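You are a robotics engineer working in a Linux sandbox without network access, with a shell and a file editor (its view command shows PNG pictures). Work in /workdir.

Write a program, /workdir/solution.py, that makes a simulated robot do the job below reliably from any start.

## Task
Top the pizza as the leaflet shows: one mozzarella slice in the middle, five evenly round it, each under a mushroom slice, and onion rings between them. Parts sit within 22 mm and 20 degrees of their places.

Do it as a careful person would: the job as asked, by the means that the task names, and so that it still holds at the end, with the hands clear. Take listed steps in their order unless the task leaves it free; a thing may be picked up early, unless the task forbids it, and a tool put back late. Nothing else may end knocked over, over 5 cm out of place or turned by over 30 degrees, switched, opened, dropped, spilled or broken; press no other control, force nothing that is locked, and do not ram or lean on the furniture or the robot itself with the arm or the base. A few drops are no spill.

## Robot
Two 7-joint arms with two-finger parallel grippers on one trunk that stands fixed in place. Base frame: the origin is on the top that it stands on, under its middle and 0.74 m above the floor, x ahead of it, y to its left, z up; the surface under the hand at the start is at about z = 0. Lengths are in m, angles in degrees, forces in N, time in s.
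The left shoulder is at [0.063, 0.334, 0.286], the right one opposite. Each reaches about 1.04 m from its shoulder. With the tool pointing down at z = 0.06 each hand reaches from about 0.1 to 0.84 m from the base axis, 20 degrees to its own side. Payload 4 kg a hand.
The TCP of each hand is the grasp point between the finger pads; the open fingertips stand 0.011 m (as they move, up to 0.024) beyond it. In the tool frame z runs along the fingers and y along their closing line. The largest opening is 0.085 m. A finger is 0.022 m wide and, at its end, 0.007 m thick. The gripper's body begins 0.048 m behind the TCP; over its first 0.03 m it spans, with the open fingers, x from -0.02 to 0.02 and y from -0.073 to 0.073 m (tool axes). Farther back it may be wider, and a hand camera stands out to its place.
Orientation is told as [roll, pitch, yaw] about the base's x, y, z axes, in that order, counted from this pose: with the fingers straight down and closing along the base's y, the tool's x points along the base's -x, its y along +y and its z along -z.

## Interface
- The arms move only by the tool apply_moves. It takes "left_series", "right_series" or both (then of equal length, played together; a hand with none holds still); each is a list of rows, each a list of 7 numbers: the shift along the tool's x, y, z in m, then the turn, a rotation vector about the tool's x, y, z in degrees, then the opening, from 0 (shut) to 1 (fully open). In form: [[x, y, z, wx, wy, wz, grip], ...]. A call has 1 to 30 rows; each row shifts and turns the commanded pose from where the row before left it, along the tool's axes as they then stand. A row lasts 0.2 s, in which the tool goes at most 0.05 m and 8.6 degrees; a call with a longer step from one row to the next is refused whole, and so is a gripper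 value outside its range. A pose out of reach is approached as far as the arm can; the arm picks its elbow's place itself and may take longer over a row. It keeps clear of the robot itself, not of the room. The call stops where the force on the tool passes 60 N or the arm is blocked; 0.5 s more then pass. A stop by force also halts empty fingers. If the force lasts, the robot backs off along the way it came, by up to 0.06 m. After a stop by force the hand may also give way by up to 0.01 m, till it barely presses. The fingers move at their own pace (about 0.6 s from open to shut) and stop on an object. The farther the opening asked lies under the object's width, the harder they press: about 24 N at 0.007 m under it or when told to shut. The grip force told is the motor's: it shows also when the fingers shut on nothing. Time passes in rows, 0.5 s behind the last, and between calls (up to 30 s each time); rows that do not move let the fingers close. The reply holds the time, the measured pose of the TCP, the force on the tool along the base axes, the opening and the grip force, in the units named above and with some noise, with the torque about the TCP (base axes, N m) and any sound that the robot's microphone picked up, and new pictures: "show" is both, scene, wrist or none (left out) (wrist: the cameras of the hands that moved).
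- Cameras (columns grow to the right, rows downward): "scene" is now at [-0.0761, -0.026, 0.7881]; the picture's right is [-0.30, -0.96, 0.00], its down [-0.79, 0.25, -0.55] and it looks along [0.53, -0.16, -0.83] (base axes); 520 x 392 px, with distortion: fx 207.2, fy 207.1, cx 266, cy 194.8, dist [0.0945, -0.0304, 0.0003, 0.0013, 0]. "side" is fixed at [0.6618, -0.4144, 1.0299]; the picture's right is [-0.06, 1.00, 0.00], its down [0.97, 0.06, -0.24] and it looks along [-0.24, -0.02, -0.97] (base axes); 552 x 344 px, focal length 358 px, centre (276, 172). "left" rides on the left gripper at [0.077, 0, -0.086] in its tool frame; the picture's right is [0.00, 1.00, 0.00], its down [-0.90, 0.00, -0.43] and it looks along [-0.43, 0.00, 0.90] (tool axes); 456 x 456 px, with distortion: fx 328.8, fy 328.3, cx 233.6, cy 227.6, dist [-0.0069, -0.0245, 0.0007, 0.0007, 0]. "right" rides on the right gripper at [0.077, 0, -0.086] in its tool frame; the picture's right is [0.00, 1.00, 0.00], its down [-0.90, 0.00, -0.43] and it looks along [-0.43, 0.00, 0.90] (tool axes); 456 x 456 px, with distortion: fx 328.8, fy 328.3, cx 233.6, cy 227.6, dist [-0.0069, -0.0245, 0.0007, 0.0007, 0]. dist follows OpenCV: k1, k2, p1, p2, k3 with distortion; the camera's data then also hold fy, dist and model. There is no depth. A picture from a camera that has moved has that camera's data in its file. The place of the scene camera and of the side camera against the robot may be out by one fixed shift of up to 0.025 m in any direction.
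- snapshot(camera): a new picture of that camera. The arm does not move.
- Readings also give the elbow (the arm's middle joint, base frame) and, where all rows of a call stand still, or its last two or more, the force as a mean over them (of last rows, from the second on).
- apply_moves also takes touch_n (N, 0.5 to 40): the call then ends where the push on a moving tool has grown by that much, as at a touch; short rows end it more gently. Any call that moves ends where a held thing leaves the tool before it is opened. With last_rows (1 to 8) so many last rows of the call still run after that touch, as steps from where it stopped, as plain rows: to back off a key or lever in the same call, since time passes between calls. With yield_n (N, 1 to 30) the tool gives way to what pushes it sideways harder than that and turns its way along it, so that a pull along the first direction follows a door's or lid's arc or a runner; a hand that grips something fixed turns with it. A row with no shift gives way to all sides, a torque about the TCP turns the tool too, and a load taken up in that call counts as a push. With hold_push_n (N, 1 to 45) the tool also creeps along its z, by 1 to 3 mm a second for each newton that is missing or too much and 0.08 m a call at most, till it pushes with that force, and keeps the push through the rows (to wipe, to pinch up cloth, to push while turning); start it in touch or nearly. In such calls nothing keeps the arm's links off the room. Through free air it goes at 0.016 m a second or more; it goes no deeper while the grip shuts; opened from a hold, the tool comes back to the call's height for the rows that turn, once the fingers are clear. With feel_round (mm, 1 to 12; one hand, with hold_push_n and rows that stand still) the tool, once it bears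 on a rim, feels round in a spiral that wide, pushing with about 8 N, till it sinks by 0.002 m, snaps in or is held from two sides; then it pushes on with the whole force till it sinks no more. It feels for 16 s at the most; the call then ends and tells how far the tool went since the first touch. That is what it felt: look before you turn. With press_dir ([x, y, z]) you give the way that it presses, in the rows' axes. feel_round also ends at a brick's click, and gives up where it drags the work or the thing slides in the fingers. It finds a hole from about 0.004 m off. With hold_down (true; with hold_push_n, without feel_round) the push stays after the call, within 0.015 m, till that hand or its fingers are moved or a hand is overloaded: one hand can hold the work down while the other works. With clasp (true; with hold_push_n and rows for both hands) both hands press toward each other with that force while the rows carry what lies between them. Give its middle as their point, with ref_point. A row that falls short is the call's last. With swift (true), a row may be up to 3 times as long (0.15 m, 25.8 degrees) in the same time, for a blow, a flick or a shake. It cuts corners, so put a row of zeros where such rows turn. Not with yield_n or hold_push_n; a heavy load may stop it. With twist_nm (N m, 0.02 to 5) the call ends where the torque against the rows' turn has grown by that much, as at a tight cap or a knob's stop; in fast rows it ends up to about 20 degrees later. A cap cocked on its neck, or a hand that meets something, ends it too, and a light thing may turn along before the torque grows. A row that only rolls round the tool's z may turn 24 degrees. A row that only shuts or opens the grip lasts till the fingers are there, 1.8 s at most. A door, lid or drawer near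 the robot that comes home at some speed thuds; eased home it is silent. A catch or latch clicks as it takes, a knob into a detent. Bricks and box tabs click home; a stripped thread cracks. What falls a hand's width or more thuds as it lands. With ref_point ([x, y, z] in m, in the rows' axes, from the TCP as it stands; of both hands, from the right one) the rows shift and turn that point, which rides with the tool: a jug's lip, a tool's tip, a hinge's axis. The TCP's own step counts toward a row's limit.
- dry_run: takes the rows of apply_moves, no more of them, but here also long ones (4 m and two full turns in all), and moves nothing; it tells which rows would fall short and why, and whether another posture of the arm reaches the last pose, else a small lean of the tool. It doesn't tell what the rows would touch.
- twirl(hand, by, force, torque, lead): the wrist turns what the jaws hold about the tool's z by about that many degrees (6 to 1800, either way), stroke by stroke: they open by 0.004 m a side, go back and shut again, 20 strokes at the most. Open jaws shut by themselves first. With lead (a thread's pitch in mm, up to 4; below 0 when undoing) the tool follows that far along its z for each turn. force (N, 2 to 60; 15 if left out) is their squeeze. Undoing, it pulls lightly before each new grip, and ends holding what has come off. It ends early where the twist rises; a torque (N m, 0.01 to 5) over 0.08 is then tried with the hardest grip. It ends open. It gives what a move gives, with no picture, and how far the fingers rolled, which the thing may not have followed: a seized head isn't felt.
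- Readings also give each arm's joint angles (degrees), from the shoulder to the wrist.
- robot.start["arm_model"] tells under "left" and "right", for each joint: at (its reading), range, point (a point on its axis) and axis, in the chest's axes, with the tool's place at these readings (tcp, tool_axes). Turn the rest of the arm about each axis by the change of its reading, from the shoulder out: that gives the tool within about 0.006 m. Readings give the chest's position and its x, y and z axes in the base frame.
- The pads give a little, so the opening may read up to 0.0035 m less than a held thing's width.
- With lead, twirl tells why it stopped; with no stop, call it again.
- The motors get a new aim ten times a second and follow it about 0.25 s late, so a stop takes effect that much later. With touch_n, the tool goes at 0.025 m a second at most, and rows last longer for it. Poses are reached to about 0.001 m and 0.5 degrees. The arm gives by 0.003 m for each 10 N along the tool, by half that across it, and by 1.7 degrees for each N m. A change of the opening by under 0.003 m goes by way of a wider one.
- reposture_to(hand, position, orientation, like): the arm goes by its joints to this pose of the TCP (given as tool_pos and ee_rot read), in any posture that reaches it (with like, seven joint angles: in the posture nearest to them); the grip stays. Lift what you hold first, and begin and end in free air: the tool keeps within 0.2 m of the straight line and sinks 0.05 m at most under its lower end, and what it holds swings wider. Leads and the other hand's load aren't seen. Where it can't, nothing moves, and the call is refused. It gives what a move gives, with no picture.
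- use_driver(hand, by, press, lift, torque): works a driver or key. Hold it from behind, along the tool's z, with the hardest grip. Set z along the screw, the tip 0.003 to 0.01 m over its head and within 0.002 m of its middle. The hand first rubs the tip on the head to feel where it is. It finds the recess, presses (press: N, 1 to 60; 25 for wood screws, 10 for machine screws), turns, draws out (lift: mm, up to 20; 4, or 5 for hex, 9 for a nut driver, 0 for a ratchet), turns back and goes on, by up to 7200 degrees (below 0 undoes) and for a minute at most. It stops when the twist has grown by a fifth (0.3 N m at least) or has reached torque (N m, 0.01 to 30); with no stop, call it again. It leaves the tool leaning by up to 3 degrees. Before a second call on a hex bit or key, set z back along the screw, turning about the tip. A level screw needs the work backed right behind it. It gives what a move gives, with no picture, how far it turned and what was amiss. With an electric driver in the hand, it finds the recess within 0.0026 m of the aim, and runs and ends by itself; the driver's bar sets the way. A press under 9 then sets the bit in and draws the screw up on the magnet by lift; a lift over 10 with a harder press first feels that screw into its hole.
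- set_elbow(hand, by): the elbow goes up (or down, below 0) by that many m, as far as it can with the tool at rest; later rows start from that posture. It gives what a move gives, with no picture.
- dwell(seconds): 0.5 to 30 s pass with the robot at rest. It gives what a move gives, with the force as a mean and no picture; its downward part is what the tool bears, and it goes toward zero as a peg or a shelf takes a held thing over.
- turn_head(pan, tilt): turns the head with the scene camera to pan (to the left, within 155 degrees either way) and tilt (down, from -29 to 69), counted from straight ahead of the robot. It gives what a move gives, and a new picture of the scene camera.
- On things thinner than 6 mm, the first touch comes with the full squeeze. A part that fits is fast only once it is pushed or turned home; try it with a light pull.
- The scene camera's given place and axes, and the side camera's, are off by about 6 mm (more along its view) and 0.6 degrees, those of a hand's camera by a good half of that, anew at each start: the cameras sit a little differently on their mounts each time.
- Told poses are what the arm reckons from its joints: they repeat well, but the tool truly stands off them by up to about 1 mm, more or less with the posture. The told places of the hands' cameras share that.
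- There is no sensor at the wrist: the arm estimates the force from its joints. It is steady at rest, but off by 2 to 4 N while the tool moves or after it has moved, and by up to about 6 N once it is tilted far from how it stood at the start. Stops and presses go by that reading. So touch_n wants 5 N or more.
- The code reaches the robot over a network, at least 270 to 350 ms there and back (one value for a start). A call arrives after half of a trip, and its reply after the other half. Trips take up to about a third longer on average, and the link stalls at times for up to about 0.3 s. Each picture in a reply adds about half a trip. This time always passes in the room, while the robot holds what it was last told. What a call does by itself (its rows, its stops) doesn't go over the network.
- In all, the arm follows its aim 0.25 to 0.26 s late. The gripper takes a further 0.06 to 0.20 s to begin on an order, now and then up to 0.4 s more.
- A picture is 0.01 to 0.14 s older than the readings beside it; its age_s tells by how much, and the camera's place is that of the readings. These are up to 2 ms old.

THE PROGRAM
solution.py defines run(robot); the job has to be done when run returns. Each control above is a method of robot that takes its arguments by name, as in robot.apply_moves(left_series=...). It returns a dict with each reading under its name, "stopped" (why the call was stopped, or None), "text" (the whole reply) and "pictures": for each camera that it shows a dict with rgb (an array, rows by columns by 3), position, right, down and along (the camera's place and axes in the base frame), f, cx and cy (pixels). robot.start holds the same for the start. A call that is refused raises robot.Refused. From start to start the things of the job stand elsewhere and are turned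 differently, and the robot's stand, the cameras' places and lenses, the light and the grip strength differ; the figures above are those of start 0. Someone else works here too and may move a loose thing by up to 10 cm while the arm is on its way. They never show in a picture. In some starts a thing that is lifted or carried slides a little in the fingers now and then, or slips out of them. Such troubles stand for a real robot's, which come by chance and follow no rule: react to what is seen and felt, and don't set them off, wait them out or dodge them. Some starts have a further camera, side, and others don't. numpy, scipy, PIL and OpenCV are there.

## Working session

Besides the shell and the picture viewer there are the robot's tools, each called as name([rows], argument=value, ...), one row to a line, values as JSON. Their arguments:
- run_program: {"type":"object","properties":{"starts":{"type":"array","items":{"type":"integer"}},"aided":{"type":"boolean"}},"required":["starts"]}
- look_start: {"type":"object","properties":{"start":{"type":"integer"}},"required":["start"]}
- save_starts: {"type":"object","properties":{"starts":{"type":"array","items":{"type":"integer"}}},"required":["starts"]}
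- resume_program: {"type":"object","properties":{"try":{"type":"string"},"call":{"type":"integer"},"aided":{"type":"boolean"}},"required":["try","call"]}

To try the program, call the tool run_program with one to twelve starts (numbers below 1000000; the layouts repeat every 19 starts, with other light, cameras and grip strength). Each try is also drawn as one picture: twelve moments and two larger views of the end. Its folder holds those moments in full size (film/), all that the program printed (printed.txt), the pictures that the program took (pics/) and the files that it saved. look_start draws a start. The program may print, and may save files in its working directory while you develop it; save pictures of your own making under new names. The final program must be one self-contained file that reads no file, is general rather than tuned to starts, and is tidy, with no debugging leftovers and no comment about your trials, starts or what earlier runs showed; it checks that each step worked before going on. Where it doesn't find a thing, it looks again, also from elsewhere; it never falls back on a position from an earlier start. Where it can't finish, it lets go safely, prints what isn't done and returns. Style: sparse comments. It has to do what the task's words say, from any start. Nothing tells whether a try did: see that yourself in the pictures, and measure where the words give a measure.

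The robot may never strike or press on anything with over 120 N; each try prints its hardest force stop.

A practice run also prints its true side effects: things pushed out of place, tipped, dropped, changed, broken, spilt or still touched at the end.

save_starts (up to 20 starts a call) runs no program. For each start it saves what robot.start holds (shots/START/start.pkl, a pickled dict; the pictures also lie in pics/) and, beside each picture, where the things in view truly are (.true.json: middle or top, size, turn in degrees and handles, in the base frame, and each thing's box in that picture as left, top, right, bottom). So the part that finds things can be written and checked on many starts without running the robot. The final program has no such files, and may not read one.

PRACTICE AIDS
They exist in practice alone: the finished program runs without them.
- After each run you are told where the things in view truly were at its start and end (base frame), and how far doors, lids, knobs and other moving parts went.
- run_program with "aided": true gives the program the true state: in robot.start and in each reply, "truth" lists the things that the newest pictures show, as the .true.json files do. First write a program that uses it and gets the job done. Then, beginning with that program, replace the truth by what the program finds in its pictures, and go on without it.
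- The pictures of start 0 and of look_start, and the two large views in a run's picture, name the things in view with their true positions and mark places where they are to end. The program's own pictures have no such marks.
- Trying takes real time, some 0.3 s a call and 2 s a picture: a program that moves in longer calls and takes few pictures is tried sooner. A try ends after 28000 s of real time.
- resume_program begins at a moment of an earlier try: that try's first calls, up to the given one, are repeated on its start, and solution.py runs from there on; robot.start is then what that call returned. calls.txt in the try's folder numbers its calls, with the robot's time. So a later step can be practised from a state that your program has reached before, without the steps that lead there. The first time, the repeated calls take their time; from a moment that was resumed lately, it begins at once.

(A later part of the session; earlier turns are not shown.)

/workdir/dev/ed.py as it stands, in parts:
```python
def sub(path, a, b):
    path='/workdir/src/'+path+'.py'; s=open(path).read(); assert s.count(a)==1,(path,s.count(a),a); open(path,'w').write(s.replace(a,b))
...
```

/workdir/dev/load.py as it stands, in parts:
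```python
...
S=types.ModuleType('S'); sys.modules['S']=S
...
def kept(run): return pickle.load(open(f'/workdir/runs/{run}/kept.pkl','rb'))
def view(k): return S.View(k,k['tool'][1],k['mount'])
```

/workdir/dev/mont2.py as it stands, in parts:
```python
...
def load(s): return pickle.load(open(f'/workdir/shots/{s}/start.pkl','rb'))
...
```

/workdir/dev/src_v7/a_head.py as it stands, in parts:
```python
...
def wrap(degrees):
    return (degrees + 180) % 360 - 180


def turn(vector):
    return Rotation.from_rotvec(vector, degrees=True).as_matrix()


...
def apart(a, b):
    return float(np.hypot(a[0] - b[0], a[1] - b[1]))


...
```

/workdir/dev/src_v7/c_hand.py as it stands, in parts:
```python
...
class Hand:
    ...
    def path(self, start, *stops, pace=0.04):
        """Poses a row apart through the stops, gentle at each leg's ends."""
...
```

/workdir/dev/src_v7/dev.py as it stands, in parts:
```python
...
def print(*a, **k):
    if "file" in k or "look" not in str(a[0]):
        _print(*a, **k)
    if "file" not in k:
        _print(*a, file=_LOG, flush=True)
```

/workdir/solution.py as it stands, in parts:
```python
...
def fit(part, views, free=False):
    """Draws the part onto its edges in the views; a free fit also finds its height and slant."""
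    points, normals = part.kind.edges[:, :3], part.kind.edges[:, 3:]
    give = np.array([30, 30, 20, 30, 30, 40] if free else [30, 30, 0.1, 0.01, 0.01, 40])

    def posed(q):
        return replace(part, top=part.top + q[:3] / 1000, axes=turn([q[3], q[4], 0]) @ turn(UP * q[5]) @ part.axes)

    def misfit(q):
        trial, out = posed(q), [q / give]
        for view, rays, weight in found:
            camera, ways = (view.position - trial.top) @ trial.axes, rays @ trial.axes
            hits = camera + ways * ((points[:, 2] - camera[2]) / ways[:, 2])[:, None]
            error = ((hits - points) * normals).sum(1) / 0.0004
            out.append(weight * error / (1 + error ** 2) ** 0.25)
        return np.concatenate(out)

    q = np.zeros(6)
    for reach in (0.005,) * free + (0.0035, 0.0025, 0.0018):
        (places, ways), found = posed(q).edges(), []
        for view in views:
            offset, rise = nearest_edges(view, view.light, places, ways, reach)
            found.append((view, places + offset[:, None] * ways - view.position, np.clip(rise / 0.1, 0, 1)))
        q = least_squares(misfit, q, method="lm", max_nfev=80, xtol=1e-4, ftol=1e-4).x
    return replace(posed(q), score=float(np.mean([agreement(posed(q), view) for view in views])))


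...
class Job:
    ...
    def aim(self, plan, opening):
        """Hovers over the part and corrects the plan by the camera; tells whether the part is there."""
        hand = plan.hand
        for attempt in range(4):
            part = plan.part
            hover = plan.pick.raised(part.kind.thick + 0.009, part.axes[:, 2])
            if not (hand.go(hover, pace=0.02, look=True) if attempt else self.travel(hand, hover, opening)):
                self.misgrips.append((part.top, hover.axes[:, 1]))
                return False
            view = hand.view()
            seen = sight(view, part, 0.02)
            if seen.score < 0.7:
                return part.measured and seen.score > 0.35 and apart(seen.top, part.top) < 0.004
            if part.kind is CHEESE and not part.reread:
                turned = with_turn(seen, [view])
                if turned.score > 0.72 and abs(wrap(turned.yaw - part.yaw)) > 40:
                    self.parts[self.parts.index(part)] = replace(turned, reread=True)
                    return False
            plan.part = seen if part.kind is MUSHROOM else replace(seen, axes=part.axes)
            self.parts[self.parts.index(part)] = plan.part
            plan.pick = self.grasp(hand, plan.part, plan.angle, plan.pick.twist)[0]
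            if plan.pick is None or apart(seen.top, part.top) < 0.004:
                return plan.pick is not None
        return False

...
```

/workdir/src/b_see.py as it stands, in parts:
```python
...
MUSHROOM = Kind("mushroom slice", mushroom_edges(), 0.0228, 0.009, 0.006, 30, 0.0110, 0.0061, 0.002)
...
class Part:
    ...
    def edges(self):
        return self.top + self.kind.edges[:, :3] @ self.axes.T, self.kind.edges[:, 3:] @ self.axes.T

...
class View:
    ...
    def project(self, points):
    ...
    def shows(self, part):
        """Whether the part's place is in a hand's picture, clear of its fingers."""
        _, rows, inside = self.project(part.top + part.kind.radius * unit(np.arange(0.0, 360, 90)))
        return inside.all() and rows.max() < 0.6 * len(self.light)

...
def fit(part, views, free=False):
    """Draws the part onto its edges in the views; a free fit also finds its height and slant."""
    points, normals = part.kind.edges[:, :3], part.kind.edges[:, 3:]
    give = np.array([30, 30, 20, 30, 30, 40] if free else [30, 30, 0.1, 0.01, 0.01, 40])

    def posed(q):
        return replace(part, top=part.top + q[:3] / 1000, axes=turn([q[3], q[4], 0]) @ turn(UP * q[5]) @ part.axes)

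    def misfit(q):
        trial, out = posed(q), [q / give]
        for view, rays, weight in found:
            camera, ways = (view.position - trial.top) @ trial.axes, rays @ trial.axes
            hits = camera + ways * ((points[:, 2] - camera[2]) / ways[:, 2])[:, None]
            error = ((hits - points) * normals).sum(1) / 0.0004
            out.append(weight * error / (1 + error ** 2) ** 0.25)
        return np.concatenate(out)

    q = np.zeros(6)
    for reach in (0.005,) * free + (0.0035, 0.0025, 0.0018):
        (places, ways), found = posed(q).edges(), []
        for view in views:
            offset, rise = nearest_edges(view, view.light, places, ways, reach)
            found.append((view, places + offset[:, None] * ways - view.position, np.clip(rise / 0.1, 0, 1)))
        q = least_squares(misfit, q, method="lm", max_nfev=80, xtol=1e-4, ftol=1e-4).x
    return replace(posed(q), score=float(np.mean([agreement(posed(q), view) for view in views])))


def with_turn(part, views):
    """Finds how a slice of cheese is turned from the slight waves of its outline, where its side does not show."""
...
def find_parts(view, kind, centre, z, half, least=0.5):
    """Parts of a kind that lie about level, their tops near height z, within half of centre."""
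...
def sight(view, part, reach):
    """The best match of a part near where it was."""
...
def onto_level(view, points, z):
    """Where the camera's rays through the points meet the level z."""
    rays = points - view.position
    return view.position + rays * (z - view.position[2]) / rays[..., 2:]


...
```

```bash
cd /workdir && ls runs/045_start141 runs/045_start141/pics | head -150; cat runs/045_start141/printed.txt; head -90 runs/045_start141/calls.txt | cut -c1-200; cat dev/load.py
```

```text
runs/045_start141:
calls.txt
film
film.png
pics
printed.txt
solution.py

runs/045_start141/pics:
000_left.json
000_left.png
000_right.json
000_right.png
000_scene.json
000_scene.png
000_side.json
000_side.png
013_left.json
013_left.png
016_left.json
016_left.png
021_left.json
021_left.png
023_left.json
023_left.png
027_left.json
027_left.png
031_left.json
031_left.png
037_left.json
037_left.png
041_left.json
041_left.png
045_left.json
045_left.png
051_left.json
051_left.png
054_left.json
054_left.png
058_left.json
058_left.png
063_left.json
063_left.png
067_left.json
067_left.png
071_left.json
071_left.png
076_left.json
076_left.png
081_left.json
081_left.png
084_left.json
084_left.png
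086_left.json
086_left.png
090_left.json
090_left.png
093_left.json
093_left.png
098_left.json
098_left.png
103_left.json
103_left.png
107_left.json
107_left.png
111_left.json
111_left.png
116_left.json
116_left.png
119_left.json
119_left.png
123_left.json
123_left.png
126_left.json
126_left.png
131_left.json
131_left.png
134_left.json
134_left.png
138_left.json
138_left.png
142_left.json
142_left.png
147_left.json
147_left.png
150_left.json
150_left.png
155_left.json
155_left.png
159_left.json
159_left.png
163_left.json
163_left.png
167_left.json
167_left.png
170_left.json
170_left.png
174_left.json
174_left.png
178_left.json
178_left.png
182_left.json
182_left.png
185_left.json
185_left.png
190_left.json
190_left.png
193_left.json
193_left.png
196_left.json
196_left.png
201_left.json
201_left.png
204_left.json
204_left.png
207_left.json
207_left.png
212_left.json
212_left.png
217_right.json
217_right.png
220_right.json
220_right.png
223_right.json
223_right.png
226_right.json
226_right.png
230_right.json
230_right.png
234_right.json
234_right.png
237_right.json
237_right.png
241_right.json
241_right.png
245_right.json
245_right.png
The mozzarella slice was not found as expected; looking again.
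The mozzarella slice was not found as expected; looking again.
The pizza is topped.
1 2.3 s set_elbow
2 9.1 s apply_moves
3 11.9 s apply_moves
4 12.9 s set_elbow
5 14.7 s set_elbow
6 21.4 s apply_moves
7 23.6 s apply_moves
8 24.7 s set_elbow
9 25.0 s dry_run
10 28.4 s apply_moves
11 29.8 s dry_run
12 34.8 s apply_moves
13 35.2 s dry_run
14 42.0 s apply_moves
15 44.0 s apply_moves
16 46.3 s dry_run
17 48.5 s apply_moves
18 50.2 s dry_run
19 50.5 s dry_run
20 54.5 s apply_moves
21 57.2 s apply_moves
22 58.6 s apply_moves
23 61.8 s apply_moves
24 65.0 s apply_moves
25 66.6 s apply_moves
26 66.9 s dry_run
27 69.5 s apply_moves
28 71.6 s dry_run
29 71.9 s dry_run
30 75.5 s apply_moves
31 78.3 s apply_moves
32 79.7 s apply_moves
33 84.2 s apply_moves
34 87.6 s apply_moves
35 89.0 s apply_moves
36 89.3 s dry_run
37 91.9 s apply_moves
38 94.0 s dry_run
39 94.2 s dry_run
40 97.4 s apply_moves
41 100.2 s apply_moves
42 101.3 s apply_moves
43 105.1 s apply_moves
44 108.3 s apply_moves
45 109.5 s apply_moves
46 109.8 s dry_run
47 112.4 s apply_moves
48 114.1 s dry_run
49 114.4 s dry_run
50 117.6 s apply_moves
51 120.4 s apply_moves
52 121.5 s apply_moves
53 127.9 s apply_moves
54 131.3 s apply_moves
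55 132.5 s apply_moves
56 132.8 s dry_run
57 135.4 s apply_moves
58 138.3 s set_elbow
59 138.9 s dry_run
60 139.2 s dry_run
61 143.4 s apply_moves
62 143.9 s dry_run
63 146.1 s apply_moves
64 146.5 s dry_run
65 150.9 s apply_moves
66 152.6 s dry_run
67 152.8 s dry_run
68 156.4 s apply_moves
69 159.2 s apply_moves
70 160.6 s apply_moves
71 164.7 s apply_moves
72 167.9 s apply_moves
73 169.1 s apply_moves
74 169.4 s dry_run
75 172.0 s apply_moves
76 174.8 s set_elbow
77 175.3 s dry_run
78 175.6 s dry_run
79 178.8 s apply_moves
80 180.7 s set_elbow
81 181.1 s dry_run
82 181.4 s dry_run
83 183.6 s apply_moves
84 186.4 s apply_moves
85 187.8 s apply_moves
86 193.7 s apply_moves
87 197.1 s apply_moves
88 198.3 s apply_moves
89 198.6 s dry_run
90 201.2 s apply_moves
import sys,pickle,numpy as np,cv2,types
S=types.ModuleType('S'); sys.modules['S']=S
exec(''.join(open(f'/workdir/src/{n}.py').read() for n in ('a_head','b_see','c_hand','d_job')),S.__dict__)
S.LOG=lambda *a:None; S.KEEP=lambda *a:None
def kept(run): return pickle.load(open(f'/workdir/runs/{run}/kept.pkl','rb'))
def view(k): return S.View(k,k['tool'][1],k['mount'])
```

```bash
cd /workdir && sed -n 300,460p src/d_job.py; cat /tmp/yaw6.py
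```

```text
    def inspect(self, spot, kind, again=False):
        """Looks at a spot closely from two sides and notes the parts of a kind there, however they lie."""
        hands = [hand for hand in self.hands if hand.calibrated]
        views = [self.look_at(spot, 0.19 if again else 0.17, hands, unlike) for unlike in (2 * again, 1)]
        if None in views or np.linalg.norm(views[0].position - views[1].position) < 0.05:
            self.survey(spot)
            return
        strays = find_strays(views, kind, spot, CLOSE_VIEW)
        LOG("INSPECT", kind.name, (spot * 1000).round(), [(*(p.top * 1000).round().astype(int).tolist(), round(p.tilt), round(p.score, 2)) for p in strays if p.score > 0.45])  # DEV
        old, loose = self.known(kind), self.loose()
        for part in strays:
            same = [other for other in old if np.linalg.norm(other.top - part.top) < 0.009]
            doubtful = part.tilt > 50 or any(other not in loose for other in same)
            if part.score > (0.8 if doubtful else SURE) and not self.on_leaflet(part):
                self.parts = [other for other in self.parts if other not in same] + [self.settled(part, views)]
        for part in old:
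            if (part in self.parts and np.abs(part.top - spot)[:2].max() < CLOSE_VIEW and all(view.shows(part) for view in views)
                    and not self.covered(part) and not still_there(part, views)):
                LOG("   GONE", (part.top * 1000).round())  # DEV
                self.parts.remove(part)
        self.note(views[1], spot, CLOSE_VIEW, [other for other in KINDS if other is not kind])

    def hunt(self, kind, spot, lost=0):
        """Looks closely at and round a spot till no part of the kind is unaccounted for."""
        count = min(len(self.known(kind)) + lost, NEEDED[kind])
        shifts = [np.zeros(3)] * 2 + [0.1 * unit(self.phase + angle) for angle in (90, -90, 180, 0)]
        for number, shift in enumerate(shifts):
            self.inspect(spot + shift, kind, again=number == 1)
            if len(self.known(kind)) >= count:
                return

    def search(self, kind, number):
        """One more look for parts of a kind: on their board, round the pizza, then closely all over."""
        wide = [self.boards[kind]] * 2 if kind in self.boards else []
        wide += [self.pizza + r * unit(self.phase + a) for r in (0.22, 0.4) for a in (90, -90, 135, -135, 180, 60, -60)]
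        close = [self.pizza + right * unit(self.phase - 90) + far * unit(self.phase)
                 for right in (0, -0.15, 0.15, -0.3, 0.3) for far in (0, -0.15, 0.12)]
        if number < len(wide):
            self.survey(wide[number], unlike=int(number == 1))
        elif number < len(wide + close):
            self.inspect((wide + close)[number], kind)
        else:
            raise Stuck("no further %s was found within reach" % kind.name)

    def view_pizza(self):
        """Looks at the pizza from above and follows it if it has been moved."""
        spot = self.pizza
        for attempt in range(7):
            view = self.look_at(spot, LOOK_FROM + 0.03 * min(attempt, 3), unlike=int(attempt > 3))
            centre, share = (spot, 0) if view is None else find_pizza(view, spot, 0.16)
            LOG("pizza", (centre * 1000).round(1), "share %.2f" % share)  # DEV
            if share > 0.5 and apart(centre, spot) < 0.03:
                self.follow_pizza(centre, view)
                return view
            if share > 0.2:
                spot = centre
            else:
                scene = View(self.robot.snapshot(camera="scene")["pictures"]["scene"])
                centre, share = find_pizza(scene, self.pizza, 0.35, 0.004)
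                spot = centre + self.scene_error if share > 0.3 else spot
        raise Stuck("the pizza was lost from sight")

    def check_pizza(self):
        """Checks what lies on the pizza, with a close look at whatever is not as it should be."""
        missed = self.note(self.view_pizza(), self.pizza, PAN_R)
        for part in filter(self.on_pizza, missed + [part for part in self.loose() if not part.measured]):
            if part in missed and part in self.parts:
                self.hunt(part.kind, part.top)
            elif part in self.parts:
                self.inspect(part.top, part.kind)

    def follow_pizza(self, centre, view):
        """Moves the pattern with the pizza, and turns it as the parts on it show."""
        riders = list(filter(self.on_pizza, self.parts))

        def carried(part, angle):
            return part.moved(turn(UP * angle), centre - turn(UP * angle) @ self.pizza)

        angle, marks = 0.0, [part for part in riders if apart(part.top, self.pizza) > 0.05]
        if marks and apart(centre, self.pizza) > 0.008:
            angles = np.arange(-35.0, 36)
            scores = np.array([np.mean([agreement(carried(part, a), view) for part in marks]) for a in angles])
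            if scores.max() > max(0.35, scores[angles == 0].max() + 0.15):
                angle = angles[scores.argmax()]
            LOG("PIZZA MOVED", ((centre - self.pizza) * 1000).round(), angle, "%.2f %.2f" % (scores.max(), scores[35]))  # DEV
        self.parts = [carried(part, angle) if part in riders else part for part in self.parts]
        self.pizza, self.phase = centre, self.phase + angle

    def pizza_unmoved(self, view):
        offset, clear = sauce_edge(view, self.pizza, 0.02)
        near = clear & (np.abs(offset) < 0.008)
        LOG("   sauce edge", int(near.sum()), "of", int(clear.sum()))  # DEV
        return near.sum() >= max(14, 0.7 * clear.sum())

    def refind_pizza(self, hand):
        """Looks for the pizza from higher up, with the part in the hand, and tells whether it was found."""
        for _ in range(2):
            above = hand.eased(hand.pose.raised(0.08))
            if self.room_along(hand, [above]) < 0.003 or not hand.go(above, pace=0.03, look=True):
                return False
            view = hand.view()
            centre, share = find_pizza(view, self.pizza, 0.16)
            LOG("refind", (centre * 1000).round(1), "share %.2f" % share)  # DEV
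            if share > 0.3:
                self.follow_pizza(centre, view)
                return True
        return False

    # ------------------------------------------------------------ planning

    def finger_room(self, pose, part, width):
        """Free distance beside fingers that hold the part."""
        tips = fingertips(pose.position, pose.axes, width)
        out = spread(tips, self.pizza)
        gaps = [(out - PAN_R)[(out > CRUST_R) & (tips[:, 2] < RIM_Z)], (CRUST_R - out)[(out < CRUST_R) & (tips[:, 2] < CRUST_Z)]]
        gaps += [spread(tips[tips[:, 2] < other.top[2]], other.top) - other.kind.radius for other in self.parts if other is not part]
        return float(np.concatenate(gaps).min(initial=0.03))

    def blocked(self, pose, part, width):
        """How deep the fingertips would reach into what lies under and round the part."""
        tips = np.vstack([fingertips(pose.position, pose.axes, width + spare) for spare in (0, 0.008)])
        ground = np.maximum(np.interp(spread(tips, self.pizza), *PAN_PROFILE.T), part.lowest)
        for other in self.parts:
            if other is not part:
                ground = np.maximum(ground, other.top[2] * (spread(tips, other.top) < other.kind.radius))
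        return max(0.0, (ground + 0.001 - tips[:, 2]).max())

    def grasp(self, hand, part, angle, near=0.0):
        """The pose that grips the part across the given angle of its own, and what speaks against it."""
        kind, normal, width = part.kind, part.axes[:, 2], part.kind.width(angle)
        axes = part.axes @ turn(UP * angle) @ TOOL_DOWN
        tip = part.top - normal * (kind.thick - kind.tip_gap)
        pose, lean = hand.in_reach(hand.wound(tip + normal * tip_length(width), axes, near), tip)
        if pose is None:
            return None, np.inf
        askew = abs(np.degrees(np.arcsin(pose.axes[:, 1] @ normal)))
        dip = -((fingertips(pose.position, pose.axes, width) - tip) @ normal).min()
        pose = pose.raised(max(0.0, dip - 0.0005), normal)
        blocked = self.blocked(pose, part, width)
        cost = lean / 3 + askew ** 2 / 2 + 2500 * blocked if lean < 22 and askew < 7 else np.inf
        return pose.raised(min(blocked, 0.0035), normal), cost

    def setdown(self, hand, held, goal, near=0.0):
        """The pose that leaves a held part (given in the tool's axes) just over its goal."""
        axes = goal.axes @ held.axes.T
        pose, lean = hand.in_reach(hand.wound(goal.top - axes @ held.top, axes, near), goal.top)
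        if pose is None:
            return None, lean
        tips = fingertips(pose.position, pose.axes, 2 * goal.kind.radius + 0.006)
        return pose.raised(goal.lowest + 0.0007 - min(in_base(held, pose).lowest, tips[:, 2].min() - 0.001)), lean

    def strain(self, hand, pose, part, angle):
        """What speaks against holding the part in this pose."""
        body = HAND_BALLS[HAND_BALLS[:, 2] < 0]
        over_table = (pose.position[2] + body[:, :3] @ pose.axes[2] - body[:, 3]).min() - BOARD_Z
        gap, beside = min(self.room_along(hand, [pose]), over_table), self.finger_room(pose, part, part.kind.width(angle))
        if gap < 0.004:
            return np.inf
        return (max(0, 0.035 - gap) * 150 + max(0, 0.012 - beside) * 300 + max(0, 0.004 - beside) * 3000
                + (abs(pose.twist) / 150) ** 2 + (max(0, abs(pose.twist) - 145) / 12) ** 2
import sys,glob,os; sys.path.insert(0,'/workdir/dev')
from load import *
import pickle
rng=np.random.default_rng(0); rows=[]
for r in sorted(glob.glob('/workdir/runs/0[34]*/kept.pkl'))+sorted(glob.glob('/workdir/runs/01[2-8]*/kept.pkl')):
    K=pickle.load(open(r,'rb'))
    for i,k in enumerate(K):
        T=k.get('truth')
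        if not T: continue
        T=T if isinstance(T,list) else T['things']
        tcp=k['tool'][0]
        for t in T:
            if 'mozz' not in t['name'] or t.get('tilt',0)>3: continue
            top=np.array(t['centre'])+[0,0,.005]
            if not (S.apart(top,tcp)<.012 and k['width']>.058 and tcp[2]<.08): continue
            v=view(k)
            for d in (0,150,-150,65):
                p=S.sight(v,S.Part(S.CHEESE,top+[*rng.normal(0,.0008,2),0],S.turn(S.UP*(t['yaw']+d))),0.02)
                if p.score<.7: continue
                q=S.with_turn(p,[v]); q2=S.with_turn(q,[v])
                rows.append((d,abs(S.wrap(q.yaw-t['yaw'])),abs(S.wrap(q2.yaw-t['yaw'])),p.score,q.score,r.split('/')[-2],i))
for d in (0,150,-150,65):
    e=np.array([r[1:3] for r in rows if r[0]==d]); print(d,len(e),'bad',(e>40).sum(0),'>12',(e>12).sum(0),'p95',np.percentile(e,95,axis=0).round(1))
for r in rows:
    if r[1]>40: print(r[0],np.round(r[1:5],2),*r[5:])
```

```bash
cd /workdir && cat runs/045_start141/pics/084_left.json; echo; sed -n 1,60p src/c_hand.py; ls shots | head -30; grep -n "def view" -A12 src/c_hand.py
```

```text
{"position": [0.3737, 0.2213, 0.261], "right": [-0.4101, -0.9118, 0.0195], "down": [-0.7464, 0.3478, 0.5674], "along": [-0.5241, 0.2182, -0.8232], "f": 328.8, "cx": 233.6, "cy": 227.6, "fy": 328.3, "dist": [-0.0069, -0.0245, 0.0007, 0.0007, 0], "model": "radial", "age_s": 0.022}
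# ---------------------------------------------------------------- arms

FULL_OPENING = 0.085
PAD_HALF, PAD_THICK = 0.011, 0.007
HAND_BALLS = np.array([(0.077, 0, -0.095, 0.040), (0.060, 0, -0.170, 0.050), (0, 0, -0.150, 0.048),
                       (0, 0.050, -0.068, 0.026), (0, -0.050, -0.068, 0.026),
                       (0, 0.034, 0, 0.016), (0, -0.034, 0, 0.016), (0, 0, -0.230, 0.048)])


def tip_length(opening):
    """How far the fingertips stand beyond the TCP; they swing forward as they close."""
    return np.sqrt(0.05715 ** 2 - (opening / 2 - 0.005) ** 2) - 0.0325


def fingertips(position, axes, opening):
    corners = [(x, side * (opening / 2 + y), tip_length(opening))
               for side in (-1, 1) for y in (0, PAD_THICK) for x in (-PAD_HALF, 0, PAD_HALF)]
    return position + np.array(corners) @ axes.T


def lean_and_yaw(axes):
    """Splits a tool orientation into its lean (a level rotation vector) and its yaw."""
    across = np.cross(-UP, axes[:, 2])
    lean = across / max(np.linalg.norm(across), 1e-9) * np.degrees(np.arccos(np.clip(-axes[2, 2], -1, 1)))
    return lean, bearing(-(turn(-lean) @ axes)[:, 0])


@dataclass(eq=False)
class Pose:
    position: np.ndarray
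    axes: np.ndarray
    twist: float      # the wrist's winding: 0 with the camera on the side away from the shoulder

    def raised(self, by, way=UP):
        return Pose(self.position + way * by, self.axes, self.twist)


class Hand:
    def __init__(self, robot, side):
        self.robot, self.side = robot, side
        model = robot.start["arm_model"][side]
        points = np.array(model["point"])
        self.shoulder = points[1] + robot.start["chest position"]
        self.upper = np.linalg.norm(points[3] - points[1])
        self.fore = np.linalg.norm(points[5] - points[3])
        self.length = np.linalg.norm(model["tcp"] - points[5])
        self.winding = -np.sign(np.array(model["axis"][6]) @ np.array(model["tool_axes"])[:, 2])
        self.mount = np.zeros(6)
        self.calibrated = False
        self.calibrations = 0
        self.rest = None
        self.read(robot.start)
        self.opening = FULL_OPENING

    def read(self, reply):
        self.reply = reply
        position = np.array(reply[self.side + "_tool_pos"], float)
        axes = Rotation.from_euler("xyz", reply[self.side + "_ee_rot"], degrees=True).as_matrix() @ TOOL_DOWN
        self.pose = self.wound(position, axes, self.winding * reply[self.side + "_joint angles"][6])
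        self.width = reply[self.side + "_width"]
0
1
10
11
12
13
14
15
16
17
18
2
3
4
5
6
7
8
9
202:    def view(self):
203-        picture = self.reply["pictures"].pop(self.side, None) or self.robot.snapshot(camera=self.side)["pictures"][self.side]
204-        KEEP(self, picture)  # DEV
205-        return View(picture, self.pose.axes, self.mount)
206-
207-    def swivel(self):
208-        """The angle by which the elbow is swung aside from its highest place."""
209-        line = self.pose.position - self.length * self.pose.axes[:, 2] - self.shoulder
210-        out, high = np.cross(line, self.elbow - self.shoulder), np.cross(line, UP)
211-        return np.degrees(np.arccos(np.clip(out @ high / np.linalg.norm(out) / np.linalg.norm(high), -1, 1)))
212-
213-    def lift_elbow(self):
214-        if self.swivel() > 10:
```

save_starts(starts=[141,145])

```text
shots/141: start.pkl, pics/000_scene.true.json, pics/000_right.true.json, pics/000_left.true.json, pics/000_side.true.json
shots/145: start.pkl, pics/000_scene.true.json, pics/000_right.true.json, pics/000_left.true.json, pics/000_side.true.json
```

```bash
cd /workdir && cat > /tmp/rep.py <<'E'
import sys,glob,os,json; sys.path.insert(0,'/workdir/dev')
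from load import *
from PIL import Image
st=sys.argv[1]
T=[]
for f in glob.glob(f'/workdir/shots/{st}/pics/*.true.json'):
    t=json.load(open(f)); t=t if isinstance(t,list) else t['things']
    for x in t:
        if 'mozz' in x['name'] and x['name'] not in [y['name'] for y in T]: T.append(x)
for t in T: print(t['name'],t.get('centre') or t,t.get('yaw'))
for f in sorted(glob.glob(f'/workdir/runs/045_start{st}/pics/*_left.json'))[1:32]:
    j=json.load(open(f)); j['rgb']=np.array(Image.open(f[:-4]+'png').convert('RGB'))
    v=S.View(j)
    out=[]
    for t in T:
        c=np.array(t['centre'])+[0,0,.005]
        p=S.Part(S.CHEESE,c,S.turn(S.UP*t['yaw']))
        u,w,ins=v.project(c)
        if not ins: continue
        p=S.sight(v,p,0.02)
        if p.score<.6: continue
        q=S.with_turn(p,[v])
        out.append('%s d%.0f (%.2f→%.2f) fit%.0f turn%.0f'%(t['name'][-1],np.linalg.norm(v.position-c)*1000,p.score,q.score,S.wrap(p.yaw-t['yaw']),S.wrap(q.yaw-t['yaw'])))
    print(f[-13:-10],' | '.join(out))
E
python3 /tmp/rep.py 141; python3 /tmp/rep.py 145
```

```text
mozzarella slice [0.27, 0.352, 0.017] 107.0
013 e d377 (0.95→0.95) fit-4 turn3
016 e d245 (0.76→0.76) fit-1 turn-2
021 
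023 
027 
031 
037 
041 
045 
051 e d514 (0.94→0.94) fit5 turn-10
054 e d200 (0.63→0.62) fit-2 turn76
058 
063 
067 
071 
076 
081 
084 e d291 (0.95→0.95) fit-0 turn0
086 e d300 (0.95→0.95) fit-1 turn-1
090 e d216 (0.77→0.75) fit3 turn1
093 
098 
103 e d139 (0.75→0.75) fit-11 turn-12
107 e d142 (0.76→0.76) fit-12 turn-12
111 
116 
119 
123 
126 
131 
134 
mozzarella slice [0.284, 0.358, 0.017] 108.0
013 e d379 (0.95→0.95) fit5 turn-4
016 e d210 (0.95→0.95) fit-1 turn-1
021 e d251 (0.96→0.96) fit3 turn-2
023 
027 
031 
035 
037 
040 
043 
047 
053 e d526 (0.95→0.95) fit4 turn9
058 
062 
067 e d525 (0.94→0.95) fit-6 turn6
072 e d202 (0.79→0.78) fit1 turn3
076 
081 
084 
088 
092 
094 
097 
103 
106 
111 
114 
118 
123 
127 e d143 (0.79→0.78) fit-35 turn-34
131 e d142 (0.80→0.78) fit-34 turn-36
```

```bash
cd /workdir && cat > /tmp/rep2.py <<'E'
import sys,glob,os,json; sys.path.insert(0,'/workdir/dev')
from load import *
from PIL import Image
tiles=[]
for st,nums,c,y in (('141',['054','090','103','107'],[0.27,0.352,0.022],107),('145',['072','127','131','016'],[0.284,0.358,0.022],108)):
  row=[]
  for n in nums:
    f=f'/workdir/runs/045_start{st}/pics/{n}_left.json'
    j=json.load(open(f)); j['rgb']=np.array(Image.open(f[:-4]+'png').convert('RGB'))
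    v=S.View(j)
    p=S.sight(v,S.Part(S.CHEESE,np.array(c),S.turn(S.UP*y)),0.02)
    im=cv2.resize(j['rgb'],None,fx=2,fy=2,interpolation=cv2.INTER_CUBIC)
    u,w,_=v.project(p.edges()[0])
    for a,b in zip(u,w): cv2.circle(im,(int(a*2+.5),int(b*2+.5)),1,(255,0,0),-1)
    cu,cw=int(u.mean()*2),int(w.mean()*2)
    im=cv2.copyMakeBorder(im,230,230,230,230,cv2.BORDER_CONSTANT)
    row.append(im[cw:cw+460,cu:cu+460])
  tiles.append(np.hstack(row))
Image.fromarray(np.vstack(tiles)).save('/tmp/h.png')
E
python3 /tmp/rep2.py; cat runs/045_start145/printed.txt
```

```text
The mozzarella slice slipped out of the fingers; looking for it.
The mozzarella slice slipped out of the fingers; looking for it.
The mozzarella slice was not found as expected; looking again.
The pizza is topped.
```

View /tmp/h.png

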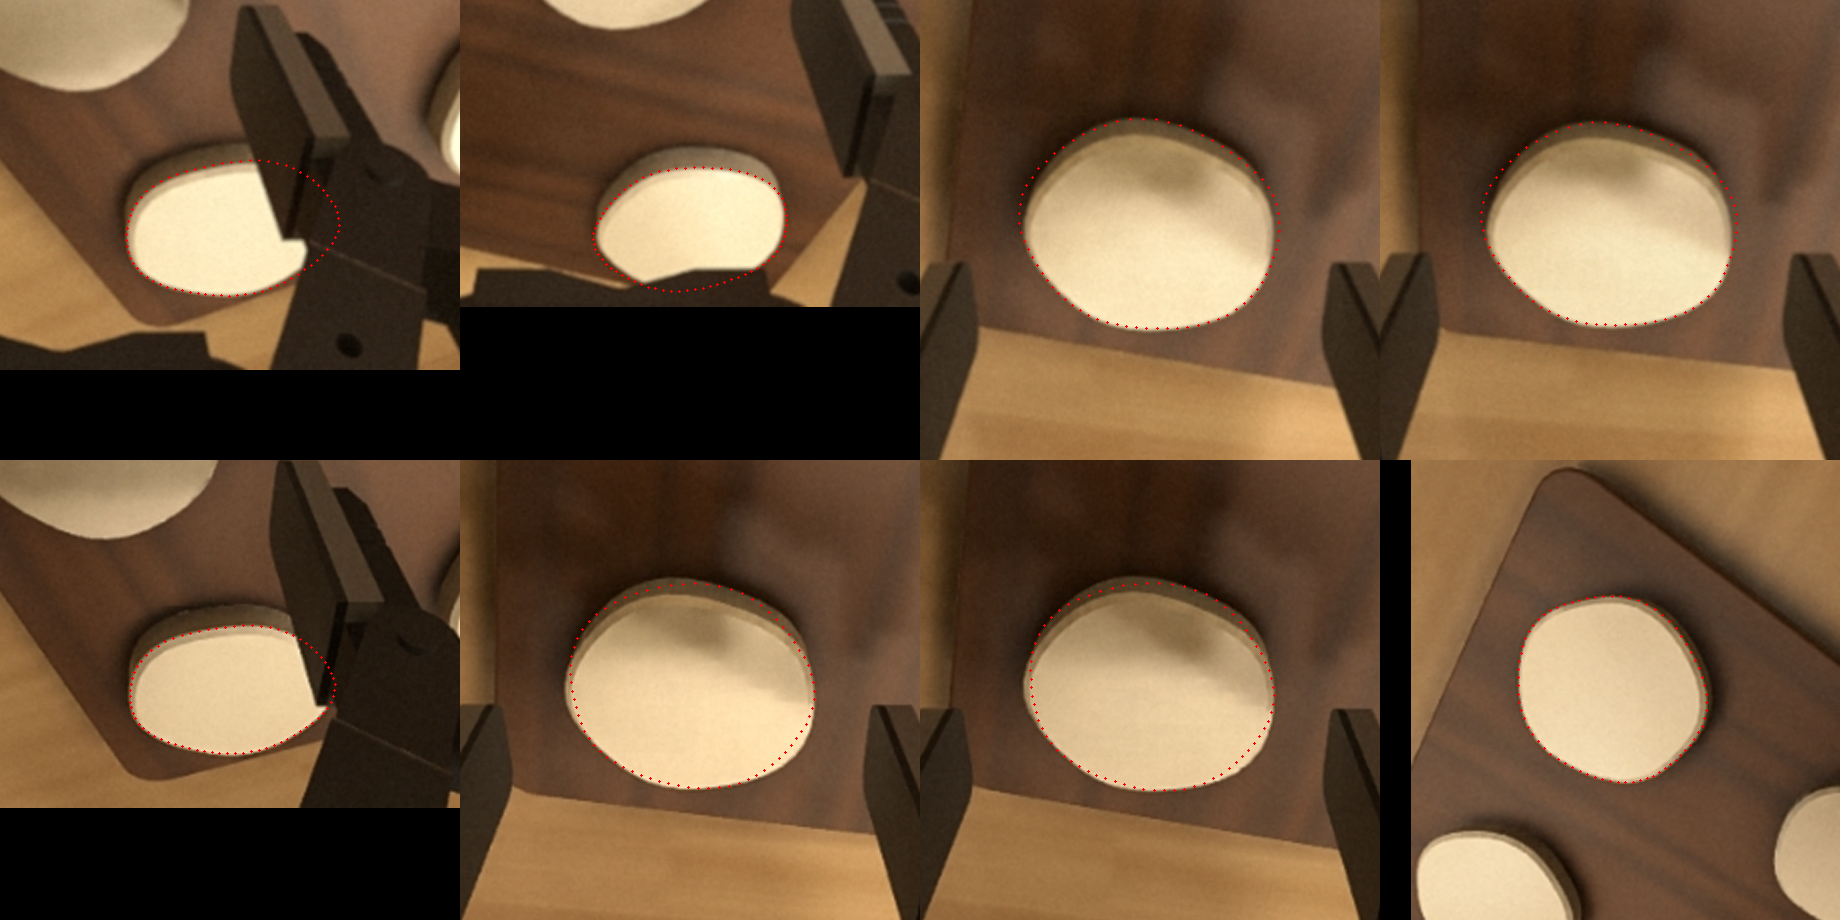

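```bash
cd /workdir && cat /tmp/yaw2.py; cat dev/ed.py; mkdir -p dev/src_v8 && cp src/*.py dev/src_v8/
```

```text
import sys,glob,os; sys.path.insert(0,'/workdir/dev')
from load import *
import pickle
rng=np.random.default_rng(0)
data=[]
ang=np.degrees(np.arctan2(S.CHEESE.edges[:,1],S.CHEESE.edges[:,0])); model=np.hypot(*S.CHEESE.edges[:,:2].T)
for r in sorted(glob.glob('/workdir/runs/0[34]*/kept.pkl'))+sorted(glob.glob('/workdir/runs/01[2-8]*/kept.pkl')):
    K=pickle.load(open(r,'rb'))
    for i,k in enumerate(K):
        T=k.get('truth')
        if not T: continue
        T=T if isinstance(T,list) else T['things']
        v=S.View(k,k['tool'][1],k['mount']); tcp=k['tool'][0]
        for t in T:
            if 'mozz' not in t['name'] or t.get('tilt',0)>3: continue
            top=np.array(t['centre'])+[0,0,.005]
            if abs(top[2]-.022)>.001: continue
            hover=S.apart(top,tcp)<.012 and k['width']>.058 and tcp[2]<.08
            p=S.Part(S.CHEESE,top,S.turn(S.UP*t['yaw']))
            if not hover and (tcp[2]<.1 or not v.shows(p)): continue
            f=[q for q in S.find_parts(v,S.CHEESE,top,top[2],0.02) if S.apart(q.top,top)<.012]
            if not f or f[0].score<.7: continue
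            p0=S.fit(S.replace(f[0],axes=np.eye(3)),[v])
            off,rise=S.nearest_edges(v,v.light,*p0.edges(),0.003)
            data.append(dict(hover=hover,off=off,rise=rise,cam=(v.position-p0.top)@p0.axes,true=S.wrap(t['yaw']-p0.yaw),got=S.wrap(f[0].yaw-t['yaw']),run=r.split('/')[-2],i=i))
pickle.dump((data,ang,model),open('/tmp/yawdata.pkl','wb'))
for h in (True,False):
    e=np.abs([d['got'] for d in data if d['hover']==h]); print(h,len(e),(e>25).sum(),(e>12).sum())
def sub(path, a, b):
    path='/workdir/src/'+path+'.py'; s=open(path).read(); assert s.count(a)==1,(path,s.count(a),a); open(path,'w').write(s.replace(a,b))
def between(path, a, b, new):
    path='/workdir/src/'+path+'.py'; s=open(path).read(); i=s.index(a); j=s.index(b,i); open(path,'w').write(s[:i]+new+s[j:])
```

```bash
cd /workdir && cat > /tmp/yaw7.py <<'E'
import sys,glob,os; sys.path.insert(0,'/workdir/dev')
from load import *
import pickle
rng=np.random.default_rng(0); sv=[]; hv=[]
for r in sorted(glob.glob('/workdir/runs/0[34]*/kept.pkl'))+sorted(glob.glob('/workdir/runs/01[2-8]*/kept.pkl')):
    K=pickle.load(open(r,'rb'))
    for i,k in enumerate(K):
        T=k.get('truth')
        if not T: continue
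        T=T if isinstance(T,list) else T['things']
        v=view(k); tcp=k['tool'][0]
        for t in T:
            if 'mozz' not in t['name'] or t.get('tilt',0)>3: continue
            top=np.array(t['centre'])+[0,0,.005]
            if abs(top[2]-.022)>.001: continue
            hover=S.apart(top,tcp)<.012 and k['width']>.058 and tcp[2]<.08
            p=S.Part(S.CHEESE,top,S.turn(S.UP*t['yaw']))
            if hover:
                for d in (0,150,65):
                    p=S.sight(v,S.Part(S.CHEESE,top+[*rng.normal(0,.0008,2),0],S.turn(S.UP*(t['yaw']+d))),0.02)
                    q=S.with_turn(p,[v])
                    hv.append((d,abs(S.wrap(q.yaw-t['yaw'])),p.score,q.score,S.apart(p.top,top)*1000))
            elif tcp[2]>.1 and v.shows(p):
                f=[q for q in S.find_parts(v,S.CHEESE,top,.023,0.02) if S.apart(q.top,top)<.012]
                if not f: continue
                q=S.fit(S.replace(f[0],top=S.onto_level(v,f[0].top,.022)),[v])
                if q.score>.68: sv.append((abs(S.wrap(q.yaw-t['yaw'])),q.score,S.apart(q.top,top)*1000,np.linalg.norm(v.position-top)))
sv=np.array(sv); hv=np.array(hv)
print('survey',len(sv),'>25',(sv[:,0]>25).sum(),'>12',(sv[:,0]>12).sum(),'p95 %.1f'%np.percentile(sv[:,0],95),'score %.3f'%sv[:,1].mean(),'pos %.2f'%sv[:,2].mean())
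print(sv[sv[:,0]>12].round(2))
for d in (0,150,65):
    e=hv[hv[:,0]==d]; print('hover',d,len(e),'>25',(e[:,1]>25).sum(),'>12',(e[:,1]>12).sum(),'p95 %.1f'%np.percentile(e[:,1],95),'score mean/min %.3f %.2f'%(e[:,2].mean(),e[:,2].min()),'<.7:',(e[:,2]<.7).sum(),'turned %.3f'%e[:,3].mean(),'pos %.2f max %.1f'%(e[:,4].mean(),e[:,4].max()))
E
time python3 /tmp/yaw7.py
python3 - <<'E'
import sys; sys.path.insert(0,'/workdir/dev')
from ed import *
sub('b_see','''    give = np.array([30, 30, 20, 30, 30, 40] if free else [30, 30, 0.1, 0.01, 0.01, 40])
''','''    give = np.array([30, 30, *((20, 30, 30) if free else (0.1, 0.01, 0.01)), 40 if part.kind is MUSHROOM else 0.01])
''')
E
time python3 /tmp/yaw7.py; python3 /tmp/rep.py 141 | grep ' e ';  python3 /tmp/rep.py 145 | grep ' e '
```

```text
survey 1136 >25 33 >12 48 p95 8.2 score 0.941 pos 3.56
[[2.8450e+01 8.4000e-01 5.1000e+00 2.1000e-01]
 [3.2550e+01 8.1000e-01 2.2700e+00 2.1000e-01]
 [2.8910e+01 8.6000e-01 5.0000e+00 2.5000e-01]
 [2.8710e+01 8.3000e-01 4.6100e+00 2.4000e-01]
 [2.5990e+01 8.6000e-01 4.8300e+00 2.7000e-01]
 [1.5540e+01 9.4000e-01 7.7000e-01 3.5000e-01]
 [1.5539e+02 9.5000e-01 1.5900e+00 4.2000e-01]
 [1.9150e+01 9.2000e-01 4.4900e+00 2.3000e-01]
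 [1.3230e+01 8.2000e-01 1.0500e+00 2.7000e-01]
 [1.6478e+02 9.4000e-01 2.7300e+00 3.8000e-01]
 [1.7630e+01 9.1000e-01 3.0000e+00 2.7000e-01]
 [1.7080e+01 9.3000e-01 1.0800e+00 3.7000e-01]
 [1.4880e+01 9.4000e-01 4.7500e+00 2.7000e-01]
 [1.7560e+01 8.0000e-01 3.3800e+00 2.5000e-01]
 [1.6658e+02 9.3000e-01 4.4300e+00 3.8000e-01]
 [1.6508e+02 9.3000e-01 4.4100e+00 3.7000e-01]
 [1.4830e+01 7.4000e-01 6.0300e+00 2.5000e-01]
 [2.5490e+01 7.9000e-01 9.9000e-01 2.1000e-01]
 [1.8470e+01 9.4000e-01 3.0500e+00 3.8000e-01]
 [1.9190e+01 9.4000e-01 3.2800e+00 3.8000e-01]
 [2.3800e+01 9.2000e-01 3.8900e+00 2.7000e-01]
 [3.1420e+01 8.8000e-01 2.4400e+00 3.3000e-01]
 [3.4860e+01 7.4000e-01 4.2200e+00 2.5000e-01]
 [3.4800e+01 7.5000e-01 7.1900e+00 2.5000e-01]
 [3.0110e+01 8.0000e-01 4.0400e+00 2.5000e-01]
 [3.5530e+01 7.3000e-01 3.3900e+00 2.4000e-01]
 [3.2880e+01 7.4000e-01 2.1300e+00 2.7000e-01]
 [3.7330e+01 7.0000e-01 3.7000e+00 2.3000e-01]
 [3.5520e+01 7.1000e-01 4.1100e+00 2.1000e-01]
 [3.1350e+01 8.0000e-01 1.0500e+00 2.5000e-01]
 [3.5930e+01 7.4000e-01 5.9800e+00 2.4000e-01]
 [3.2300e+01 7.9000e-01 2.9400e+00 2.5000e-01]
 [3.2960e+01 7.5000e-01 7.3200e+00 2.7000e-01]
 [2.3640e+01 7.8000e-01 1.2900e+00 2.5000e-01]
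 [2.4080e+01 8.7000e-01 1.6000e-01 2.6000e-01]
 [2.7110e+01 8.4000e-01 3.5500e+00 2.8000e-01]
 [2.6060e+01 8.9000e-01 3.7300e+00 3.0000e-01]
 [1.4304e+02 9.3000e-01 8.9000e-01 3.7000e-01]
 [1.4266e+02 9.3000e-01 1.0100e+00 3.7000e-01]
 [2.9830e+01 8.9000e-01 2.4600e+00 3.3000e-01]
 [2.2960e+01 9.0000e-01 4.5800e+00 3.3000e-01]
 [3.6480e+01 7.0000e-01 1.3800e+00 2.2000e-01]
 [3.8380e+01 6.8000e-01 3.6900e+00 2.1000e-01]
 [2.8720e+01 8.2000e-01 9.3400e+00 2.8000e-01]
 [3.1690e+01 7.4000e-01 6.8500e+00 2.5000e-01]
 [3.1590e+01 7.2000e-01 4.2100e+00 2.5000e-01]
 [1.4710e+01 8.8000e-01 1.7100e+00 2.1000e-01]
 [2.5950e+01 8.5000e-01 4.3800e+00 2.2000e-01]]
hover 0 349 >25 3 >12 12 p95 9.5 score mean/min 0.931 0.56 <.7: 3 turned 0.930 pos 1.08 max 6.5
hover 150 349 >25 6 >12 16 p95 11.5 score mean/min 0.869 0.48 <.7: 5 turned 0.927 pos 1.15 max 5.8
hover 65 349 >25 7 >12 17 p95 11.9 score mean/min 0.907 0.59 <.7: 4 turned 0.927 pos 1.18 max 6.6
survey 1133 >25 7 >12 7 p95 3.0 score 0.942 pos 3.55
[[146.     0.95   1.34   0.42]
 [145.     0.94   0.78   0.42]
 [140.     0.94   1.22   0.43]
 [148.     0.93   1.41   0.43]
 [143.     0.68   3.83   0.26]
 [140.     0.72   6.41   0.27]
 [138.     0.93   1.28   0.37]]
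hover 0 349 >25 1 >12 1 p95 3.0 score mean/min 0.937 0.49 <.7: 2 turned 0.939 pos 1.09 max 6.4
hover 150 349 >25 2 >12 2 p95 2.0 score mean/min 0.876 0.50 <.7: 3 turned 0.937 pos 1.17 max 6.4
hover 65 349 >25 1 >12 1 p95 2.0 score mean/min 0.920 0.53 <.7: 5 turned 0.937 pos 1.18 max 6.5
013 e d377 (0.95→0.95) fit-0 turn-0
016 e d245 (0.76→0.75) fit-0 turn-3
051 e d514 (0.94→0.94) fit0 turn-0
054 e d200 (0.63→0.61) fit0 turn-69
084 e d291 (0.95→0.95) fit-0 turn-0
086 e d300 (0.95→0.95) fit-0 turn-0
090 e d216 (0.75→0.76) fit0 turn-3
103 e d139 (0.76→0.76) fit-2 turn-2
107 e d142 (0.78→0.78) fit-2 turn-2
013 e d379 (0.95→0.95) fit0 turn3
016 e d210 (0.95→0.95) fit-0 turn-0
021 e d251 (0.96→0.96) fit0 turn0
053 e d526 (0.95→0.95) fit0 turn3
067 e d525 (0.95→0.95) fit-0 turn-3
072 e d202 (0.79→0.78) fit-0 turn-3
127 e d143 (0.95→0.95) fit-0 turn-0
131 e d142 (0.94→0.95) fit0 turn-0
real	1m32.714s
user	2m49.579s
sys	0m2.116s

real	1m30.680s
user	2m42.831s
sys	0m1.768s
```

```bash
cd /workdir && python3 - <<'E'
import sys; sys.path.insert(0,'/workdir/dev')
from ed import *
sub('d_job','abs(wrap(turned.yaw - part.yaw)) > 40','abs(wrap(turned.yaw - part.yaw)) > 15')
sub('b_see','''    """Draws the part onto its edges in the views; a free fit also finds its height and slant."""''',
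'''    """Draws the part onto its edges in the views; a free fit also finds its height and slant. Round parts keep their turn."""''')
E
sed -i 's/^print(sv\[sv.*$/print(hv[hv[:,1]>12].round(2))/' /tmp/yaw7.py; python3 /tmp/yaw7.py; ls dev /tmp/*.py; cat src/x_drops.py; awk 'length>135' src/[a-d]_*.py | grep -v DEV | wc -l;  awk '{print length}' solution.py | sort -n | tail -3
```

```text
survey 1133 >25 7 >12 7 p95 3.0 score 0.942 pos 3.55
[[  0.   140.     0.49   0.49   3.88]
 [ 65.    59.     0.62   0.66   5.66]
 [150.   156.     0.58   0.56   0.48]
 [150.   138.     0.5    0.49   1.61]]
hover 0 349 >25 1 >12 1 p95 3.0 score mean/min 0.937 0.49 <.7: 2 turned 0.939 pos 1.09 max 6.4
hover 150 349 >25 2 >12 2 p95 2.0 score mean/min 0.876 0.50 <.7: 3 turned 0.937 pos 1.17 max 6.4
hover 65 349 >25 1 >12 1 p95 2.0 score mean/min 0.920 0.53 <.7: 5 turned 0.937 pos 1.18 max 6.5
/tmp/kp.py
/tmp/rep.py
/tmp/rep2.py
/tmp/simg.py
/tmp/t.py
/tmp/t2.py
/tmp/yaw.py
/tmp/yaw2.py
/tmp/yaw3.py
/tmp/yaw4.py
/tmp/yaw5.py
/tmp/yaw6.py
/tmp/yaw7.py

dev:
brief.sh
check.py
drops.py
ed.py
end031.txt
end039.txt
end040.txt
final_v1.py
final_v2.py
final_v3.py
geo.py
inhand.py
lastsheet.py
leaf.py
lib0.py
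load.py
m.jpg
m.png
m0.jpg
m12.jpg
m16.jpg
m4.jpg
m8.jpg
measure.py
mont.py
mont2.py
sheet.py
show_strays.py
src_v2b
src_v3
src_v4
src_v5
src_v6
src_v7
src_v8
t1.py
t2.py
t3.py
test_calib.py
test_cheese.py
test_hover.py
test_parts.py
test_plan.py
test_scene.py
test_settle.py
test_strays.py
v2_dev.py


def run(robot):
    job = Job(robot)
    rng = np.random.default_rng(int(abs(robot.start["left_tool_pos"][0]) * 1e4))
    try:
        job.find_workplace()
        for hand in job.hands:
            hand.rest = job.choose_rest(hand)
        for hand in job.hands:
            hand.lift_elbow(); job.park(hand)
        job.survey(job.boards[CHEESE]); job.check_pizza()
        normal = {CHEESE: 3, MUSHROOM: 1, ONION: 0}
        slots = {CHEESE: [SLOTS[0], SLOTS[2], SLOTS[5]], MUSHROOM: [SLOTS[10]], ONION: []}
        angles = list(rng.permutation(np.arange(30, 340, 32)))
        for kind in KINDS:
            if kind is not CHEESE:
                job.survey(job.boards[kind])
            todo = [p for p in job.parts if p.kind is kind and apart(p.top, job.boards[kind]) < 0.15 and apart(p.top, job.pizza) > 0.2]
            for n in range(len(todo)):
                if n < normal[kind]:
                    plan = job.choose(todo, [slots[kind][n]])
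                    todo.remove(plan.part)
                    if job.pick(plan):
                        job.place(plan)
                    continue
                mode = ["rim", "over", "edge", "rim", "over"][(n - normal[kind]) % 5]
                if mode == "rim":
                    spot = job.pizza + rng.uniform(0.125, 0.17) * unit(job.phase + np.clip(angles.pop(), 55, 305))
                elif mode == "over":
                    on = [p for p in job.parts if job.on_pizza(p) and apart(p.top, job.pizza) < 0.1]
                    spot = on[rng.integers(len(on))].top + rng.uniform(0.018, 0.036) * unit(rng.uniform(0, 360))
                else:
                    side = 1 if kind is CHEESE else -1
                    spot = job.pizza + rng.uniform(0.16, 0.19) * unit(job.phase + 90 * side) + rng.uniform(-0.1, 0.08) * unit(job.phase)
                slot = Slot(9, kind, apart(spot, job.pizza), bearing(spot - job.pizza) - job.phase, rng.uniform(0, 360), 0.02)
                plan = job.choose(todo, [slot])
                if plan is None:
                    continue
                todo.remove(plan.part)
                if not job.pick(plan):
                    continue
                hand = plan.hand
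                hand.go(*job.carry_stops(hand, hand.pose, plan.place, job.held), pace=0.04)
                hand.set_fingers(0.07)
                LOG("DROP", kind.name, mode, spot.round(3).tolist())
                aim = at_height(spot + rng.uniform(0, 0.03) * unit(rng.uniform(0, 360)), 0.02)
                job.look_at(aim, 0.17)
                twist = job.hand.pose.twist
                poses = [p for h, p in job.lookouts(aim, 0.17) if h is job.hand and abs(p.twist - twist) > 95]
                if poses and job.travel(job.hand, poses[0], look=True):
                    job.hand.view()
                LOG("AIM", aim.round(3).tolist())
                job.hand.lift_elbow()
    finally:
        FINISH(job)
0
129
129
133
```

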